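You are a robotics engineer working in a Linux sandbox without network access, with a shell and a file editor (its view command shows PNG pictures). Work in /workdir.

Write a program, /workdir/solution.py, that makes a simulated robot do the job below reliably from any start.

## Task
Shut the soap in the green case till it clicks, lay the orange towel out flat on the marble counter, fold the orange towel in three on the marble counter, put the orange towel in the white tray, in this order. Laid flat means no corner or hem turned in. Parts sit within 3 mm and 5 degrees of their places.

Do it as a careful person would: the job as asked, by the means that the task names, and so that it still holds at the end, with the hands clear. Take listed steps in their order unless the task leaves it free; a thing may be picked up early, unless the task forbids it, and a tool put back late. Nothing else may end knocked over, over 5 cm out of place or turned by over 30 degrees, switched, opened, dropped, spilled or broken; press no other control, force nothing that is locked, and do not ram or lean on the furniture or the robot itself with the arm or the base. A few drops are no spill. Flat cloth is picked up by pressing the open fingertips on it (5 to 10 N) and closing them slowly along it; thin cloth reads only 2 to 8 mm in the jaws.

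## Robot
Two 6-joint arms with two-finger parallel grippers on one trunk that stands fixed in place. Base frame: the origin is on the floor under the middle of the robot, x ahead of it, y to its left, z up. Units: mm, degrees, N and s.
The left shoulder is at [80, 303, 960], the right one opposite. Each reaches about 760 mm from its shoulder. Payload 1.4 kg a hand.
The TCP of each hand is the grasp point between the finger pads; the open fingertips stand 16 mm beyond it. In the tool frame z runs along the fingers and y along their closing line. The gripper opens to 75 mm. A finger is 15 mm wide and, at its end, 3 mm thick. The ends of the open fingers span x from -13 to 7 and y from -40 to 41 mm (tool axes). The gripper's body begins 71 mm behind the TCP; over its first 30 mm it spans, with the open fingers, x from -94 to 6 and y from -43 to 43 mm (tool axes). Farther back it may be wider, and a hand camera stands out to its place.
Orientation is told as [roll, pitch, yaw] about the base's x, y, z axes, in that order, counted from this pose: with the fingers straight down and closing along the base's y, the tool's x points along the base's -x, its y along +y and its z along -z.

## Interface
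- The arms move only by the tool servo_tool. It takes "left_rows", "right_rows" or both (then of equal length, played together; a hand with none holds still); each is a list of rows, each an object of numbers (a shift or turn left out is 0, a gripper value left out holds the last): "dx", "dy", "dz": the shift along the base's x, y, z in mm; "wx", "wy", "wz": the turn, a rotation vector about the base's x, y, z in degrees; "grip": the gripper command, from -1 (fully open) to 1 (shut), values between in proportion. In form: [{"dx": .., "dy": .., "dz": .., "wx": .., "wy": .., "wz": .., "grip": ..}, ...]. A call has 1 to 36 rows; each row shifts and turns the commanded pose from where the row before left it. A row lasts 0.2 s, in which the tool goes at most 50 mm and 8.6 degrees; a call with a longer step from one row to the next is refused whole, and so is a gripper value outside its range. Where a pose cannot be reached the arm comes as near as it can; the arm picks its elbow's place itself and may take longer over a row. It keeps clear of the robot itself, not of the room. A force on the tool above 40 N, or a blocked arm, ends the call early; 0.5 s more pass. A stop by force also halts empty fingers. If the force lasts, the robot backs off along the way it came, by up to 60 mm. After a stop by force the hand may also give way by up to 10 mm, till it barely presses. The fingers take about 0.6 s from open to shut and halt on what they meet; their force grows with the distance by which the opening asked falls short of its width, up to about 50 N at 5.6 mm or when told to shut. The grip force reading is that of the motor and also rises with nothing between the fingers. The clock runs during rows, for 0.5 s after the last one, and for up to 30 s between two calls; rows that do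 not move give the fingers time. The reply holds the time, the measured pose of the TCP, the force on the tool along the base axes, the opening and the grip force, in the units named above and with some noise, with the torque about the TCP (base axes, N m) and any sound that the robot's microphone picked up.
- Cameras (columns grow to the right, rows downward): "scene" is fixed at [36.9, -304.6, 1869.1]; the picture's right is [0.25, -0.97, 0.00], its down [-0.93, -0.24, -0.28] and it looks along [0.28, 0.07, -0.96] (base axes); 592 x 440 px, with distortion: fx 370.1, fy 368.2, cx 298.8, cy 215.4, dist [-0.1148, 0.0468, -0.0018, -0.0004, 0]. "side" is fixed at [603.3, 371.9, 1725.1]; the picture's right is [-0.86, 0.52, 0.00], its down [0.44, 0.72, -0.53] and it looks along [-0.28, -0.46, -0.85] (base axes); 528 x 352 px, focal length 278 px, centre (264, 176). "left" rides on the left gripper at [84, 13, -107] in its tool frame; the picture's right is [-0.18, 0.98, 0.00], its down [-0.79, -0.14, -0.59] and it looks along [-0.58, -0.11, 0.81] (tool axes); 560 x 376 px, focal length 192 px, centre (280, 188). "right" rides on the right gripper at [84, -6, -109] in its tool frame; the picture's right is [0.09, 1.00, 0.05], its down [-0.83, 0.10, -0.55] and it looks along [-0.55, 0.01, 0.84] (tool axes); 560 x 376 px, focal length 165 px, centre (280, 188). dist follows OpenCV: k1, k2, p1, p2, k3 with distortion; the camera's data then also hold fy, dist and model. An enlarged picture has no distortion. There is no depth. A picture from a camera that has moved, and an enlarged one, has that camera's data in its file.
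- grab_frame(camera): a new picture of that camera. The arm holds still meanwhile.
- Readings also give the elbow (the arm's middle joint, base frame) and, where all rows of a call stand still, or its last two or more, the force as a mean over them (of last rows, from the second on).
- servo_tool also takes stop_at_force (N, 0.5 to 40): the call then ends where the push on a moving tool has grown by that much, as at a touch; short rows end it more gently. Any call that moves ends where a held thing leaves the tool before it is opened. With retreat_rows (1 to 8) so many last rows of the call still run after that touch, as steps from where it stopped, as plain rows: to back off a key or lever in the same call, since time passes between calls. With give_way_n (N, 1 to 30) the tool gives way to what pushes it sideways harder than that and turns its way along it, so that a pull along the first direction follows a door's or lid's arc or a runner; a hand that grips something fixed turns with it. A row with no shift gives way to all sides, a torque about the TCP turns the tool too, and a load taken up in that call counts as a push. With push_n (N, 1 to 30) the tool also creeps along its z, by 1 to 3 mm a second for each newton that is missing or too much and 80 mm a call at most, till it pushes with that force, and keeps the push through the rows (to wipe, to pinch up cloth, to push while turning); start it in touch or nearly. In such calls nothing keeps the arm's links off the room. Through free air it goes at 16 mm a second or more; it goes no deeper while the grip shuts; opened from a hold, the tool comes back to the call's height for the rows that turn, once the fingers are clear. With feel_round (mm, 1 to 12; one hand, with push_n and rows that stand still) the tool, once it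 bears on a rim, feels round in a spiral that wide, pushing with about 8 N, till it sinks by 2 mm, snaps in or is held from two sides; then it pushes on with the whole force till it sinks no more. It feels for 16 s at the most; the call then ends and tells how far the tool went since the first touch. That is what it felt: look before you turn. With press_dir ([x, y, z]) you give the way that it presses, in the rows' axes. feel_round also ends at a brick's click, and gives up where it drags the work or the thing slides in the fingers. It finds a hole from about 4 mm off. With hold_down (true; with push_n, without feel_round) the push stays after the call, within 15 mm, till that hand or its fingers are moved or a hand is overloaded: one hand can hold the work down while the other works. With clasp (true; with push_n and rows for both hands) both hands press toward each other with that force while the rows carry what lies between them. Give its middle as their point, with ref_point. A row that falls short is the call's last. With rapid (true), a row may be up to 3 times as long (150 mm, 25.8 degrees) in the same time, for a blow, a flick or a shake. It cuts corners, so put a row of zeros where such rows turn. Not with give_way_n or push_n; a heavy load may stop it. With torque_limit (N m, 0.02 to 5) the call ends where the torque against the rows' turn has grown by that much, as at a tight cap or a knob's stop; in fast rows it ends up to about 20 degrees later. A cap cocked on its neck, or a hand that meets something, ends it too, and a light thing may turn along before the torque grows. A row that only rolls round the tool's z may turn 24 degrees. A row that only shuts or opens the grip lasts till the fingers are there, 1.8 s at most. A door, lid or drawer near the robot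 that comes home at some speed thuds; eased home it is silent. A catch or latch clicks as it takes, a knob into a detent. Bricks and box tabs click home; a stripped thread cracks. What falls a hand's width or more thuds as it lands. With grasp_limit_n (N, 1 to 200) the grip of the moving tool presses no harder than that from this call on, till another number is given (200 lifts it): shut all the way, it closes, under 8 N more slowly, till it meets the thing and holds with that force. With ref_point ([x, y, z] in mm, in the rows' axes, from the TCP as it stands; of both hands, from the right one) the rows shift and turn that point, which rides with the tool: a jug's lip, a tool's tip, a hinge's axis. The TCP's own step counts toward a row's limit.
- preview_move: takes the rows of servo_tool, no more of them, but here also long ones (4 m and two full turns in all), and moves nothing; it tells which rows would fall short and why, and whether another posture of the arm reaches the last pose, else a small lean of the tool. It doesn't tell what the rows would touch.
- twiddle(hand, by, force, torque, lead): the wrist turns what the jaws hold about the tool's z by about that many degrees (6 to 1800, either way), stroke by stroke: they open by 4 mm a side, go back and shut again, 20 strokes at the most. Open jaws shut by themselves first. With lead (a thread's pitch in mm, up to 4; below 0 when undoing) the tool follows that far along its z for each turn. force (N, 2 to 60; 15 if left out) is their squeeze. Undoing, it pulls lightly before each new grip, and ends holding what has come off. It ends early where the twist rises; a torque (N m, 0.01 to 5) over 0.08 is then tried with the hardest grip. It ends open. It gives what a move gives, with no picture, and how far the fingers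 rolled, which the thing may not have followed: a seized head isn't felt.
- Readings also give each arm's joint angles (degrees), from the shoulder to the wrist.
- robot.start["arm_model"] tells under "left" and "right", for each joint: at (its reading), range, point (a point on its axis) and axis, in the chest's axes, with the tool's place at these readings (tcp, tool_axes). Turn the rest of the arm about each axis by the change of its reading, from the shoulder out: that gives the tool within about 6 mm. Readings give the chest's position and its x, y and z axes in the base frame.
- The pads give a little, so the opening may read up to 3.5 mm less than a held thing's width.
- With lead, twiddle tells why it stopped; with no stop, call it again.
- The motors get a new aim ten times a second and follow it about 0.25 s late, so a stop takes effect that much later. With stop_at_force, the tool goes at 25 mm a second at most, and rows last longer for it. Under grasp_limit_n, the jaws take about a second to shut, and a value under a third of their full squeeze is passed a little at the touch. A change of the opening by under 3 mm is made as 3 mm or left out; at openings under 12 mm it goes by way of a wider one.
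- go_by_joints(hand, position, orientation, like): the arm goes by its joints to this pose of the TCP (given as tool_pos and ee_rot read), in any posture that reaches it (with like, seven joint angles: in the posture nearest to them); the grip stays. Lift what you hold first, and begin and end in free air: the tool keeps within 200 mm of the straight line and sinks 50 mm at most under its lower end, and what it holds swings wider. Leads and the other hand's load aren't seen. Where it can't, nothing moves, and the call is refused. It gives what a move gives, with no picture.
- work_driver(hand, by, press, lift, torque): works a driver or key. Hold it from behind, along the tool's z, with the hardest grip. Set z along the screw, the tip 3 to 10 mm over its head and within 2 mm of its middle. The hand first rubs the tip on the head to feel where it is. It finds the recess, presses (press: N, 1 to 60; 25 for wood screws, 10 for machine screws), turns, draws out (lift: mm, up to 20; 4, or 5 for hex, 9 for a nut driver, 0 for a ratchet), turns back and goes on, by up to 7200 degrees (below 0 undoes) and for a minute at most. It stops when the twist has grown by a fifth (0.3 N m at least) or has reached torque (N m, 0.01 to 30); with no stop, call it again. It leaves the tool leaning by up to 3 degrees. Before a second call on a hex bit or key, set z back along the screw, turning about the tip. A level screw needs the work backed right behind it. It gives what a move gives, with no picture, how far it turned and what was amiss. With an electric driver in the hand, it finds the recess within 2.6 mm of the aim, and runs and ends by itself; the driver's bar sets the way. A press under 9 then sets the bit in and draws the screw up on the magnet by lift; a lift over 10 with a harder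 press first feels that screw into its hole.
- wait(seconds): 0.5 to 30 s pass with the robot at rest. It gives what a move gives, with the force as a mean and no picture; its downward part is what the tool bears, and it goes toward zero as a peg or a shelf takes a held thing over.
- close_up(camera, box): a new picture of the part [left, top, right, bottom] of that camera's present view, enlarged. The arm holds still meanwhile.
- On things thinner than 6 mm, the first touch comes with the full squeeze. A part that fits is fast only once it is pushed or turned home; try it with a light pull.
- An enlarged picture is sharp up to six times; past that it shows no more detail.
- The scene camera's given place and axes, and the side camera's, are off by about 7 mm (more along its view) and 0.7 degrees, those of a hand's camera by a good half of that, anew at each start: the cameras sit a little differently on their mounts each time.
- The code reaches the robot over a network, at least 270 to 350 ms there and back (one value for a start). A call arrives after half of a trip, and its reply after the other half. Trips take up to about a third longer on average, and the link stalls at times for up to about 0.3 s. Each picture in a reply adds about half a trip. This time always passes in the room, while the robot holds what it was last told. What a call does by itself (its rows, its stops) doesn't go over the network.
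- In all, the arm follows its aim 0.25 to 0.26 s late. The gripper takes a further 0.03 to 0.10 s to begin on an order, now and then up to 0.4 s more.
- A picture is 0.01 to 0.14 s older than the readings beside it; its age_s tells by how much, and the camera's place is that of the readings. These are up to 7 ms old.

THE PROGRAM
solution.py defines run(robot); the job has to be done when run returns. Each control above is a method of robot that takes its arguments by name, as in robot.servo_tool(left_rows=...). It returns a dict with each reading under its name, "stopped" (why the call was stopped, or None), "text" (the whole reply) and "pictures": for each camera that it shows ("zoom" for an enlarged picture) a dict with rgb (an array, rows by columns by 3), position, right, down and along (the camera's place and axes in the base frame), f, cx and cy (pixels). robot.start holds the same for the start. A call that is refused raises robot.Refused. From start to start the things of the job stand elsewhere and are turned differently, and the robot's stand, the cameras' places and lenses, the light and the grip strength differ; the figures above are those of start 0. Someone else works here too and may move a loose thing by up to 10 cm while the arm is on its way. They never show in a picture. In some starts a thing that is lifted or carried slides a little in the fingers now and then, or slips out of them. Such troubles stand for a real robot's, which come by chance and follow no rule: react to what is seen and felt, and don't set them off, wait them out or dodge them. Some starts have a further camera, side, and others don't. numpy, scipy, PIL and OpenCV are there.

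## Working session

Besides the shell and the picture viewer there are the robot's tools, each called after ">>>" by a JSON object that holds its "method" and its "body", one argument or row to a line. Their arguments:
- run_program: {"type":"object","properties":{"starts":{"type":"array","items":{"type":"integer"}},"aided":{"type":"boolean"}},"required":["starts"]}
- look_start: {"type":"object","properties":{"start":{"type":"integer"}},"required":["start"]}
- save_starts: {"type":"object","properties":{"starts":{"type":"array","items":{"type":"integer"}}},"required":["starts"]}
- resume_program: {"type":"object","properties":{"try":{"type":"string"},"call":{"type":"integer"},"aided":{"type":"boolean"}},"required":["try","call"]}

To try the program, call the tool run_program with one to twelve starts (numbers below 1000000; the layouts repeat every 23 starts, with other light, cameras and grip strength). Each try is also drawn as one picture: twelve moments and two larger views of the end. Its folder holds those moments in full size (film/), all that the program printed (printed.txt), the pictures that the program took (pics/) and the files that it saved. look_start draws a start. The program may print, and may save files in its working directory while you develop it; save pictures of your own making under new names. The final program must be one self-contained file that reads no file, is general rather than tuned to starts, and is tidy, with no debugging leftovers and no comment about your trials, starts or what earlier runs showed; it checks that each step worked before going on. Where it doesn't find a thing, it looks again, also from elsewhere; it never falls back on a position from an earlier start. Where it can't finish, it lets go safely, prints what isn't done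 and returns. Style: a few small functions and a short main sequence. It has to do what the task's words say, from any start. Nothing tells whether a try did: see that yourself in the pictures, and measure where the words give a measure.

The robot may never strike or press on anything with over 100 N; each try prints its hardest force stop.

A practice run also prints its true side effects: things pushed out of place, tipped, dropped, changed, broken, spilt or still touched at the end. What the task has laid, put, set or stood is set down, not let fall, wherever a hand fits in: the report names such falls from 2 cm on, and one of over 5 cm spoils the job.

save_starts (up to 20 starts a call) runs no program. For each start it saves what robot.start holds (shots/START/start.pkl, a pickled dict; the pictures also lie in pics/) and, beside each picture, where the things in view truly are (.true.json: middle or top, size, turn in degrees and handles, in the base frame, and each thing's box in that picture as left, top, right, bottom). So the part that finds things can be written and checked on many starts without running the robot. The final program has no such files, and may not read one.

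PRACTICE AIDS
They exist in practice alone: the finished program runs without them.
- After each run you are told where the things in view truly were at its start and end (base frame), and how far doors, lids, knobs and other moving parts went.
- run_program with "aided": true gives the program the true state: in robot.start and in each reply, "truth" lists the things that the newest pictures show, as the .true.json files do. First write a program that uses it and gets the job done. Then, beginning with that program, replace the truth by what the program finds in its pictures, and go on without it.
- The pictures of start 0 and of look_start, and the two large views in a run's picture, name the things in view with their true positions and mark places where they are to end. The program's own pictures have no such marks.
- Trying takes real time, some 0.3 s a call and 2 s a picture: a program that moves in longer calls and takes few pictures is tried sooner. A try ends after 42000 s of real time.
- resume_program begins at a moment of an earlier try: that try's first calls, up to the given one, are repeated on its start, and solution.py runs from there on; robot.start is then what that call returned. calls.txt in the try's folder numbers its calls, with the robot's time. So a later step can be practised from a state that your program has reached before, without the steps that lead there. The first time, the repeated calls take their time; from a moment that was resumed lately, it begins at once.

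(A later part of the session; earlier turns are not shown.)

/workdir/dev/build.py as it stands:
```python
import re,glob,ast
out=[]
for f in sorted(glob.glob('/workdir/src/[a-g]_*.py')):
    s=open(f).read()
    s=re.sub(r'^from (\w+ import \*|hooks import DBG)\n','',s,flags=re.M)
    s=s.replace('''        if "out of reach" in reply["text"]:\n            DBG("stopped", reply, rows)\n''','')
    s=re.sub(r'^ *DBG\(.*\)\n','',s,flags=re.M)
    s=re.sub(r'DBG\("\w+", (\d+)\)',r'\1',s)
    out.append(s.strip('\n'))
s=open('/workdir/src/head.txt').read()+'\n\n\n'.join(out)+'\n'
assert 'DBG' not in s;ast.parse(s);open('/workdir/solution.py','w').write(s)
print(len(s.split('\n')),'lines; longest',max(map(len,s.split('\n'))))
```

View /workdir/v/a.png

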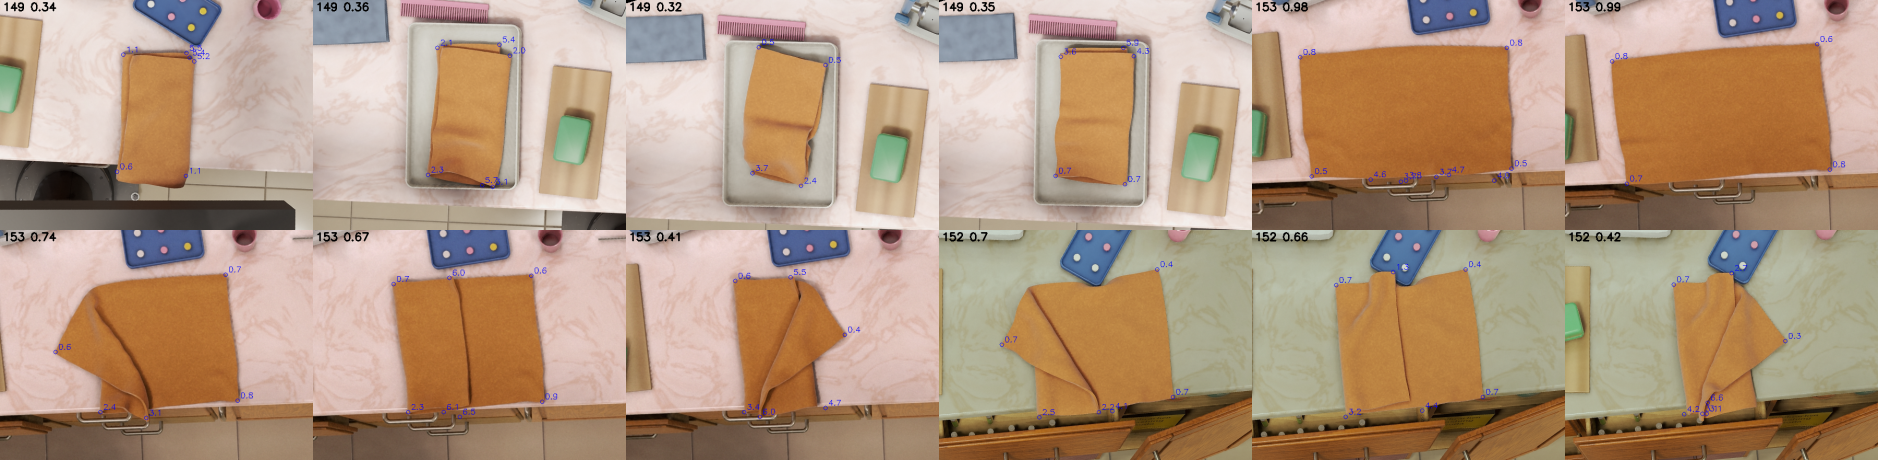

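```bash
cd /workdir && python dev/build.py && wc -l solution.py && ls runs | tail -5 && python -c "import ast;ast.parse(open('solution.py').read())" && grep -n DBG solution.py | head
```

```text
1753 lines; longest 120
1752 solution.py
094_start150
094_start151
094_start152
094_start153
094_start154
```

```bash
cd /workdir && sed -n 1,520p solution.py
```

```text
"""Shuts the soap in its case, lays the towel out flat, folds it in three and puts it in the tray.

Things are found in top views made from the scene camera's pictures. Each hand learns where its fingertips
are in those views by matching the marble's veins in its own camera, and the counter's height by touch.
Lengths are in mm, angles in degrees and forces in N.
"""
from collections import namedtuple
from itertools import product

import cv2
import numpy as np
from scipy import ndimage, optimize
from scipy.spatial.transform import Rotation

UP = np.array([0.0, 0.0, 1.0])
DOWN = np.diag([-1.0, 1.0, -1.0])            # tool axes with the fingers straight down
TIP = 16.0                                   # the fingertips stand this far beyond the TCP
UPPER_ARM, FOREARM, WRIST, ELBOW_KINK = 264.0, 252.2, 74.0, 13.76
WRIST_TO_TIP = np.array([44.0, 0.0, 166.3 + TIP])
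LOW = np.array([-140.0, -80.0, 30.0, -84.0, -84.0, -114.0])     # usable joint ranges
HIGH = np.array([140.0, 112.0, 165.0, 85.0, 84.0, 114.0])
HAND_BULK = np.array([[-35.0, 0, -67], [97, 0, -153]])          # its body and its camera, from the fingertips
TRUNK_EDGE = np.array([[121.0, -396, 833], [121, 396, 833]])    # the front of the plate that bears the arms
FRICTION = np.array([0.41, 0.8, 0.6, 0.55, 0.5, 0.38])          # how far each joint trails its command
BACKLASH = np.array([0.13, 0, 0, 0, 0, 0])                      # the part of this that its reading does not show
STIFFNESS = np.array([24.0, 24.0, 24.0, 12.0, 12.0, 12.0])      # N mm per degree squared


class Failed(Exception):
    """A step could not be done."""


# ---------------------------------------------------------------- geometry and arms

def rot(vector):
    return Rotation.from_rotvec(vector, degrees=True).as_matrix()


def rotvec(matrix):
    return Rotation.from_matrix(matrix).as_rotvec(degrees=True)


def unit(vector):
    return np.asarray(vector, float) / max(np.linalg.norm(vector), 1e-9)


def heading(vector):
    return np.degrees(np.arctan2(vector[1], vector[0]))


def toward(degrees):
    return np.array([np.cos(np.radians(degrees)), np.sin(np.radians(degrees)), 0.0])


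def wrapped(degrees, period=360):
    return (degrees + period / 2) % period - period / 2


def tool_axes(yaw, lean=0.0, lean_heading=None):
    """Fingers down and turned by yaw, then leaning so that they point toward lean_heading (or yaw)."""
    return rot(toward((yaw if lean_heading is None else lean_heading) - 90) * lean) @ rot(UP * yaw) @ DOWN


def arm_joints(tip, axes):
    """Joint angles that put the fingertips at tip, counted from the arm's root."""
    wrist = tip - axes @ WRIST_TO_TIP
    local = rot(-UP * heading(wrist)) @ axes
    pitch, swing = np.arctan2(local[0, 2], -local[2, 2]), np.arcsin(np.clip(local[1, 2], -1, 1))
    out, up = np.hypot(*wrist[:2]) - 20 - WRIST * np.sin(pitch), wrist[2] + WRIST * np.cos(pitch)
    bend = np.arccos(np.clip((out**2 + up**2 - UPPER_ARM**2 - FOREARM**2) / (2 * UPPER_ARM * FOREARM), -1, 0.965))
    shoulder = np.arctan2(out, up) - np.arctan2(FOREARM * np.sin(bend), UPPER_ARM + FOREARM * np.cos(bend))
    shoulder, bend, pitch, swing = np.degrees([shoulder, bend, pitch, swing])
    roll = heading((rot([-swing, 0, 0]) @ rot([0, pitch, 0]) @ local @ DOWN)[:, 0])
    elbow = bend + ELBOW_KINK
    return np.array([heading(wrist), shoulder, elbow, 180 - pitch - shoulder - elbow, swing, roll])


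def arm_pose(joints):
    """Place of the fingertips, counted from the arm's root, and the tool's axes."""
    turn, shoulder, elbow, wrist, swing, roll = joints
    angles = np.radians([shoulder, shoulder + elbow - ELBOW_KINK, shoulder + elbow + wrist])
    links = np.array([UPPER_ARM, FOREARM, WRIST])
    axes = rot(UP * turn) @ rot([0, shoulder + elbow + wrist - 180, 0]) @ rot([swing, 0, 0]) @ rot(UP * roll) @ DOWN
    return toward(turn) * (20 + links @ np.sin(angles)) + UP * (links @ np.cos(angles)) + axes @ WRIST_TO_TIP, axes


def grip_row(width):
    return {"grip": float(np.clip(1 - width / 37.5, -1, 1))}


class Arm:
    """One arm. Its poses are those of the fingertips; its moves make up for the friction in its joints."""

    def __init__(self, robot, side):
        self.robot, self.side, self.reply, self.heard = robot, side, robot.start, ""
        self.root = np.array([60.0, 300.0 if side == "left" else -300.0, 960.0])
        self.error = np.zeros(9)                             # of the joint readings and of the root's place
        self.doubt = np.diag([1.0, 1, 1, 2, 2, 3, 12, 12, 12])**2
        self.lead = np.zeros(6)
        self.resync()

    def resync(self):
        """Takes the pose at which the arm has come to rest as its goal."""
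        self.aim, self.goal, (self.bias, self.strain) = self.posture(), self.pose(), np.zeros((2, 6))
        self.sent = arm_pose(self.aim + self.lead)

    def reading(self, reply=None):
        reply = reply or self.reply
        axes = Rotation.from_euler("xyz", reply[self.side + "_ee_rot"], degrees=True).as_matrix() @ DOWN
        return reply[self.side + "_tool_pos"] + TIP * axes[:, 2] - self.root, axes

    def posture(self):
        return arm_joints(*self.reading()) - BACKLASH * self.lead / FRICTION

    def pose(self):
        return self.forward(self.posture())

    def width(self):
        return self.reply[self.side + "_gripper_width"]

    def joints(self, tip, axes):
        return arm_joints(tip - self.root - self.error[6:], axes) - self.error[:6]

    def forward(self, joints):
        tip, axes = arm_pose(joints + self.error[:6])
        return tip + self.root + self.error[6:], axes

    def correct(self, tip, axes, noise):
        """Learns from the pose at which the tool is seen to be, by one step of a Kalman filter."""
        joints = self.posture()

        def miss(change):
            place, turn = self.forward(joints + change[:6])
            return np.r_[place + change[6:] - tip, rotvec(turn @ axes.T)]

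        slope = np.array([miss(change) - miss(-change) for change in np.eye(9)]).T / 2
        doubt = self.doubt + np.diag([0.1] * 6 + [2.0] * 3)**2
        gain = doubt @ slope.T @ np.linalg.inv(slope @ doubt @ slope.T + np.diag([noise] * 3 + [0.4 * noise] * 3)**2)
        self.error -= gain @ miss(np.zeros(9))
        self.doubt = doubt - gain @ slope @ doubt
        self.goal = self.forward(self.aim)

    def room(self, tip, axes):
        """How much more than the robot demands the hand's body and camera keep from the trunk and the upper arm."""
        joints = self.joints(tip, axes)
        tip, axes = arm_pose(joints)
        points = self.root + tip + HAND_BULK @ axes.T
        gaps = np.linalg.norm(points - np.clip(points, *TRUNK_EDGE), axis=1) - [120, 75]
        camera = (points[1] - self.root - 20 * toward(joints[0])) @ rot(UP * joints[0]) @ rot([0, joints[1], 0])
        return min(*gaps, np.linalg.norm(camera - max(camera[2], 0) * UP) - 72)

    def slack(self, tip, axes):
        """Degrees left to the nearest joint limit, or room left to the trunk; negative out of reach."""
        joints = self.joints(tip, axes)
        return min((joints - LOW).min(), (HIGH - joints).min(), self.room(tip, axes))

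    def rows_to(self, joints):
        tip, axes = arm_pose(np.clip(joints + self.lead + self.bias + self.strain, LOW - 1, HIGH + 1))
        step = np.r_[tip - self.sent[0] - TIP * (axes - self.sent[1])[:, 2], rotvec(axes @ self.sent[1].T)]
        count = int(max(np.linalg.norm(step[:3]) / 49, np.linalg.norm(step[3:]) / 8.5)) + 1
        self.sent = tip, axes
        return [dict(zip(("dx", "dy", "dz", "wx", "wy", "wz"), map(float, step / count)))] * count

    def through(self, postures):
        """Rows that take the joints through these postures."""
        rows = []
        for joints in np.clip(postures, LOW, HIGH):
            self.lead = np.clip(self.lead + 8 * (joints - self.aim), -FRICTION, FRICTION)
            self.aim = joints
            rows += self.rows_to(joints)
        self.goal = self.forward(self.aim)
        return rows

    def line(self, tip, axes=None, speed=200.0):
        """Rows for a straight move from the last goal."""
        shift, change = tip - self.goal[0], self.joints(tip, self.goal[1] if axes is None else axes) - self.aim
        count = int(max(np.linalg.norm(shift) / (0.2 * speed), np.abs(change).max() / 7)) + 1
        return self.through([self.joints(self.goal[0] + shift * s, self.forward(self.aim + change * s)[1])
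                             for s in np.arange(1, count + 1) / count])

    def bear_down(self, force):
        """Rows that make the fingertips press straight down with this force from now on."""
        levers = np.array([self.forward(self.aim + step)[0][2] for step in np.eye(6)]) - self.goal[0][2]
        self.strain = -force * levers / STIFFNESS
        return self.rows_to(self.aim)

    def swing_to(self, joints):
        """Rows for a move by the joints, for long ways through free air."""
        count = int(np.max(np.abs(joints - self.aim) / [6, 6, 6, 7, 7, 7.5])) + 1
        return self.through(np.linspace(self.aim, joints, count + 1)[1:])

    def play(self, rows, **options):
        return together([self], [rows], **options)

    def move(self, tip, axes=None, speed=200.0):
        return self.play(self.line(tip, axes, speed))

    def settle(self, within, tries=6):
        """Nudges the joints until the tool reads as being at its goal; tells whether nothing has stopped it."""
        for _ in range(tries):
            if np.linalg.norm(self.pose()[0] - self.goal[0]) < within:
                break
            error = self.aim - self.posture()
            lagging = error * self.lead > 0
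            self.bias = np.clip(self.bias + np.where(lagging, 0.8, 0.3) * error, -1.5, 1.5)
            self.lead = np.where(np.abs(error) > 0.1, np.sign(error) * FRICTION * np.where(lagging, 1, .8), self.lead)
            if not self.play(self.rows_to(self.aim) + [{}]):
                return False
        return True


def together(arms, row_lists, **options):
    """Runs rows on these arms at once; tells whether they ran to their end."""
    count = max(map(len, row_lists))
    for first in range(0, count, 36):
        rows = {arm.side + "_rows": (rows + [{}] * count)[first:min(first + 36, count)]
                for arm, rows in zip(arms, row_lists)}
        reply = arms[0].robot.servo_tool(**rows, **options)
        for arm in arms:
            arm.reply, arm.heard = reply, arm.heard + (reply.get("heard") or "")
        if reply["stopped"] or "out of reach" in reply["text"] and "short by 0.0 mm" not in reply["text"]:
            for arm in arms:
                arm.resync()
            return False
    return True


# ---------------------------------------------------------------- pictures

def project(camera, points):
    """Pixel coordinates of points in the base frame."""
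    local = (np.asarray(points, float) - camera["position"]) @ camera_axes(camera)
    x, y = (local[..., i] / np.maximum(local[..., 2], 1.0) for i in (0, 1))
    if "dist" in camera:
        k1, k2, p1, p2, k3 = camera["dist"]
        r = np.minimum(x * x + y * y, 2.0)
        gain = 1 + k1 * r + k2 * r**2 + k3 * r**3
        x, y = x * gain + 2 * p1 * x * y + p2 * (r + 2 * x * x), y * gain + p1 * (r + 2 * y * y) + 2 * p2 * x * y
    return np.stack([camera["f"] * x + camera["cx"], camera.get("fy", camera["f"]) * y + camera["cy"]], -1) - 0.5


def camera_axes(camera):
    return np.column_stack([camera["right"], camera["down"], camera["along"]])


def sample(image, pixels):
    pixels = np.asarray(pixels, np.float32)
    return cv2.remap(image, pixels[..., 0], pixels[..., 1], cv2.INTER_LINEAR, borderMode=cv2.BORDER_REPLICATE)


def in_picture(camera, pixels, margin=0):
    return np.all((pixels >= margin) & (pixels <= np.array(camera["rgb"].shape[1::-1]) - 1 - margin), -1)


class TopView:
    """Pictures laid onto a level plane round a point; columns run along x, rows along y."""

    def __init__(self, middle, half, step):
        self.origin, self.step = np.asarray(middle, float) - np.r_[np.broadcast_to(half, 2), 0], step
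        columns, rows = (2 * np.broadcast_to(half, 2) / step).astype(int)
        self.points = self.place(np.stack(np.meshgrid(np.arange(columns), np.arange(rows)), -1))
        self.rgb = np.zeros((rows, columns, 3), np.float32)
        self.seen = np.zeros((rows, columns), bool)

    def add(self, camera):
        pixels = project(camera, self.points)
        new = in_picture(camera, pixels, 1) & ~self.seen
        self.rgb[new] = sample(camera["rgb"], pixels)[new]
        self.seen, self.eye = self.seen | new, camera["position"]
        return self

    def place(self, pixels):
        pixels = np.asarray(pixels, float)
        return self.origin + self.step * np.concatenate([pixels, 0 * pixels[..., :1]], -1)

    def lowered(self, place, level):
        """Where a point at this level lies that shows at this place in the view."""
        ray = np.r_[place[:2], self.origin[2]] - self.eye
        return self.eye + ray * (level - self.eye[2]) / ray[2]

    def pixel(self, points):
        return (np.asarray(points)[..., :2] - self.origin[:2]) / self.step

    def under_towel(self, close):
        """Where in this view the towel of a closer view lies, with a margin."""
        return grown(sample(np.uint8(close.towel), close.pixel(self.points)) > 0, 4)


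def survey(robot, middle, half, step=1.0):
    """A sharp top view, pieced together from close-ups of the scene camera."""
    view, scene = TopView(middle, half, step), robot.start["pictures"]["scene"]
    size = np.array(scene["rgb"].shape[1::-1], float)
    tile = 0.9 * size * min(1.0, step * scene["f"] / np.linalg.norm(scene["position"] - middle))
    pixels = project(scene, view.points[::8, ::8]).reshape(-1, 2)
    pixels = pixels[in_picture(scene, pixels)]
    if len(pixels) == 0:
        return view
    low, high = np.maximum(pixels.min(0) - 4, 0), np.minimum(pixels.max(0) + 4, size)
    tile = (high - low) / np.ceil((high - low) / tile - 0.15).clip(1)
    for cell in np.unique((pixels - low) // tile, axis=0):
        box = np.r_[np.maximum(low + cell * tile - 3, 0), np.minimum(low + (cell + 1) * tile + 3, size)]
        view.add(robot.close_up(camera="scene", box=box.tolist())["pictures"]["zoom"])
    return view


def blur(image, sigma):
    return cv2.GaussianBlur(np.asarray(image, np.float32), (0, 0), sigma)


def grown(mask, radius):
    """The mask grown by so many pixels; shrunk if the radius is negative."""
    if radius < 0:
        return ~grown(~mask, -radius)
    return cv2.distanceTransform((~mask).astype(np.uint8), cv2.DIST_L2, 5) <= radius


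def blobs(mask, least=1):
    """The connected parts of a mask with at least so many pixels, largest first."""
    _, labels, stats, _ = cv2.connectedComponentsWithStats(mask.astype(np.uint8))
    return [labels == i for i in 1 + np.argsort(-stats[1:, 4]) if stats[i, 4] >= least]


def outline(mask):
    contours, _ = cv2.findContours(mask.astype(np.uint8), cv2.RETR_EXTERNAL, cv2.CHAIN_APPROX_NONE)
    return max(contours, key=len)[:, 0].astype(np.float32)


def shades(rgb, where=None):
    """Brightness, redness (against green) and yellowness (green against blue), as logs relative to the marble."""
    logs = np.log(blur(rgb, 0.7) + 6)
    values = np.stack([logs.max(-1), logs[..., 0] - logs[..., 1], logs[..., 1] - logs[..., 2]], -1)
    pale = values.reshape(-1, 3)[::7] if where is None else values[where][::7]
    pale = pale[(np.abs(pale[:, 1] - 0.05) < 0.3) & (pale[:, 1] + pale[:, 2] < 0.5)]
    if len(pale) > 20:
        values -= np.median(pale[pale[:, 0] > np.percentile(pale[:, 0], 95) - 0.45], 0)
    return np.moveaxis(values, -1, 0)


def veins(view):
    """The marble's pattern in a top view, and where bare marble shows."""
    bright, red, yellow = shades(view.rgb, view.seen)
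    bare = grown(view.seen & (bright > -0.6) & (np.abs(red) < 0.13) & (np.abs(yellow) < 0.2), -3)
    weight, tint = bare.astype(np.float32), red + yellow - 0.5 * bright
    fine, coarse = (blur(tint * weight, s) / (blur(weight, s) + 1e-3) for s in (1.2, 5.0))
    return np.clip(fine - coarse, -0.05, 0.05) * weight, bare


def moved_camera(camera, position, axes):
    return dict(camera, position=position, right=axes[:, 0], down=axes[:, 1], along=axes[:, 2])


def match_veins(camera, chart, middle, search):
    """Pairs of places on the chart and pixels of the camera that show the same veins."""
    view, half = TopView(middle, 220, chart.step).add(camera), 18
    pattern, bare = veins(view)
    cover = cv2.blur(bare.astype(np.float32), (2 * half, 2 * half))
    padded, places, pixels = np.pad(chart.pattern, search + half), [], []
    for row in range(half, len(pattern) - half, half):
        for column in range(half, len(pattern) - half, half):
            place = view.place([column, row])
            x, y = np.round(chart.pixel(place)).astype(int)
            if cover[row, column] < 0.65 or not (0 <= y < chart.seen.shape[0] and 0 <= x < chart.seen.shape[1]):
                continue
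            scores = cv2.matchTemplate(padded[y:y + 2 * (search + half), x:x + 2 * (search + half)],
                                       pattern[row - half:row + half, column - half:column + half],
                                       cv2.TM_CCORR_NORMED)
            _, best, _, (u, v) = cv2.minMaxLoc(scores[1:-1, 1:-1])
            if best > 0.45:
                cuts = scores[v + 1, u:u + 3], scores[v:v + 3, u + 1]
                fine = [(c - a) / max(4 * b - 2 * a - 2 * c, 1e-3) for a, b, c in cuts]
                places.append(chart.place(np.array([x + u, y + v]) + 1 - search + np.clip(fine, -1, 1)))
                pixels.append(project(camera, place))
    return np.array(places), np.array(pixels)


def locate_camera(camera, chart):
    """The hand camera with its place and axes as the marble's veins tell them, or None."""
    lens = np.array([[camera["f"], 0, camera["cx"] - 0.5], [0, camera["f"], camera["cy"] - 0.5], [0, 0, 1]])
    middle = np.r_[(camera["position"] + 100 * camera["along"])[:2], chart.origin[2]]
    for search, tolerance in ((55, 5.0), (6, 2.0)):
        places, pixels = match_veins(camera, chart, middle, search)
        if len(places) < 10:
            return None
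        _, good = cv2.findHomography(places[:, :2], pixels, cv2.RANSAC, tolerance, maxIters=5000)
        if good is None or good.sum() < 10:
            return None
        axes = camera_axes(camera)
        turn, shift = cv2.solvePnPRefineLM(places[good[:, 0] > 0] - middle, pixels[good[:, 0] > 0], lens, None,
                                           cv2.Rodrigues(axes.T)[0], axes.T @ (middle - camera["position"])[:, None])
        axes = cv2.Rodrigues(turn)[0].T
        camera = moved_camera(camera, middle - axes @ shift[:, 0], axes)
        camera["matches"] = int(good.sum())
    return camera


def fingertips(camera, guesses):
    """Pixels of the two fingertips: the ends of the dark grey wedges that rise from the picture's foot."""
    bright, red, yellow = shades(camera["rgb"])
    across = unit(guesses[1] - guesses[0])
    outward, found = np.array([across[1], -across[0]]), []
    for guess in guesses:
        near = np.linalg.norm(np.indices(bright.shape)[::-1] - guess[:, None, None], axis=0) < 0.11 * camera["f"]
        dark, pale = np.percentile(bright[near], [2, 65])
        wedges = blobs(near & (np.exp(bright) < 0.6 * np.exp(dark) + 0.4 * np.exp(pale)), 100)
        if pale - dark < 0.3 or not wedges:
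            return None
        points = np.argwhere(wedges[0])[:, ::-1]
        height = points @ outward
        found.append(points[height > np.sort(height)[-5] - 0.006 * camera["f"]].mean(0))
    return np.array(found)


OPEN_TIPS = np.array([[4.0, -38.3, 0.0], [4.0, 38.3, 0.0]])


def mount_error(camera, place, axes):
    """How far the hand camera sits from its stated place, in tool axes, told by the open fingertips."""
    tips = place + OPEN_TIPS @ axes.T
    found = fingertips(camera, project(camera, tips))
    if found is None:
        return None
    fit = optimize.least_squares(lambda e: (project(camera, tips - axes @ e) - found).ravel(), np.zeros(3))
    return fit.x if np.linalg.norm(fit.x) < 30 and np.abs(fit.fun).max() < 5 else None


def find_oblong(view, fill, size, yaws):
    """Score, middle and heading of the oblong of this size that has the sharpest rim and the most fill."""
    bright, red, yellow = shades(view.rgb, view.seen)
    reach, (long, short), options = int(0.6 * max(fill.shape)), (np.array(size[:2]) / 2 / view.step).astype(int), []
    grid = view.step * np.moveaxis(np.mgrid[-reach:reach, -reach:reach, :1][..., 0], 0, -1)
    for yaw in yaws:
        places = view.points.mean((0, 1)) + grid @ rot(-UP * yaw)
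        pixels, rims = view.pixel(places), []
        tones = sample(np.dstack([bright, red + yellow]), pixels)
        for axis, half, length in ((0, long, short), (1, short, long)):
            steps = np.gradient(tones, axis=axis).clip(-0.03, 0.03)
            steps = ndimage.uniform_filter1d(steps, int(1.6 * length), 1 - axis)
            rims += [np.roll(blur(np.abs(steps).sum(-1), 1), shift, axis) for shift in (half, -half)]
        inside = cv2.blur(sample(np.float32(fill), pixels), (int(1.75 * short), int(1.85 * long)))
        scores = np.mean(np.sqrt(rims), 0)**2 * inside
        options.append((scores.max(), places.reshape(-1, 3)[scores.argmax()], yaw))
    return max(options, key=lambda option: option[0])


# ---------------------------------------------------------------- the counter

LENGTH, WIDTH = 390.0, 240.0                 # of the towel
HAND_BOX = np.array([[-94, -50, -260], [110, 50, -87]])         # round a hand's body and camera, in tool axes
LEVEL = 765.0                                # the counter's level in the top views, to which the hands calibrate
CRUISE = 945.0                               # with the fingertips at this level a hand passes over everything


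def orange_cloth(view, where):
    """Mask of the large orange thing near the middle of a top view, or None.

    Off the counter, where wood of nearly its colour shows, only what goes on in just its shade counts."""
    tones = _, red, yellow = shades(view.rgb, where)
    warm, remote = red + yellow, 300 + np.linalg.norm(view.points - view.points.mean((0, 1)), axis=-1)
    vivid = where & (red > 0.1) & (yellow > 0.1) & (warm + red > 0.77)
    cores = blobs(grown(vivid, -4 / view.step), 5000 / view.step**2)
    if not cores:
        return None
    core = max(cores, key=lambda blob: np.sum((warm[blob] / remote[blob])**2))
    warm, red = warm / np.median(warm[core]), red / np.median(red[core])
    distance, (rows, columns) = ndimage.distance_transform_edt(~core, view.step, return_indices=True)
    rich = ((warm > 0.45) & (red > 0.5) | (warm > 0.8) & (red > 0.3)) & (yellow > 0.03) & (distance <= 25)
    alike = np.all([np.abs(tone - tone[rows, columns]) < most for tone, most in zip(tones, (0.15, 0.1, 0.1))], 0)
    rich &= where | grown(grown(alike, -3), 5)
    return ndimage.binary_fill_holes(blobs(grown(grown(rich, -1.5), 1.5))[0])


def front_edge(view):
    """A point on the counter's front edge, and the heading that leads from it onto the counter."""
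    bright, red, yellow = shades(view.rgb, view.seen)
    marble = view.seen & (bright > -0.35) & (np.abs(red) < 0.08) & (np.abs(yellow) < 0.14)
    tone = (bright - np.abs(red) - np.abs(yellow)).astype(np.float32)
    middle, best = view.points.mean((0, 1)), []
    depth, length = np.meshgrid(np.arange(-400, 200, view.step), np.arange(-700, 700, 8.0))
    for angle in np.arange(-15, 15, 0.25):
        pixels = view.pixel(middle + depth[..., None] * toward(angle) + length[..., None] * toward(angle + 90))
        tones, bare = sample(tone, pixels), sample(marble.astype(np.float32), pixels)
        inside = ndimage.uniform_filter1d(bare, 4, axis=1)[:, 7:]
        scores = (np.clip(np.abs(tones[:, 4:-3] - tones[:, :-7]) - 0.03, 0, 0.15) * inside).mean(0)
        best.append((scores.max(), angle, depth[0, scores.argmax() + 3]))
    _, angle, depth = max(best)
    return middle + depth * toward(angle), angle


class Counter:
    """The marble top, with places on it told as depth from its front edge, side along that edge, and height."""

    def __init__(self, robot, hands):
        self.robot, self.hands = robot, hands
        park(hands)
        self.origin, self.yaw = front_edge(self.overview())
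        self.axes, self.start = rot(UP * self.yaw), -np.inf
        self.find_room()
        self.start = self.local(self.view.cloth)[:, 1].min() - 160
        hands[0].post = hands[1].post = self.find_post()
        self.chart = survey(robot, self.at(170, self.end - 320), (250, 440))
        depth, side, _ = np.moveaxis(self.local(self.chart.points), -1, 0)
        self.chart.pattern = veins(self.chart)[0] * (depth > 20) * (side > self.end - 580)

    def at(self, depth, side, height=0.0):
        return self.origin + self.axes @ [depth, side, height]

    def local(self, points):
        return (points - self.origin) @ self.axes

    def behind_edge(self, view):
        return view.seen & np.all(self.local(view.points)[..., :2] > [0, self.start], -1)

    def overview(self):
        return TopView([500, 0, LEVEL], (420, 1000), 3).add(self.robot.grab_frame(camera="scene")["pictures"]["scene"])

    def views(self, middle, half, step=1.0):
        """Top views of a place, for as long as more are wanted: by the scene camera, wider, and by a hand's."""
        yield survey(self.robot, middle, half, step)
        yield survey(self.robot, middle, np.add(half, 100), step)
        hand = nearest(self.hands, middle)
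```

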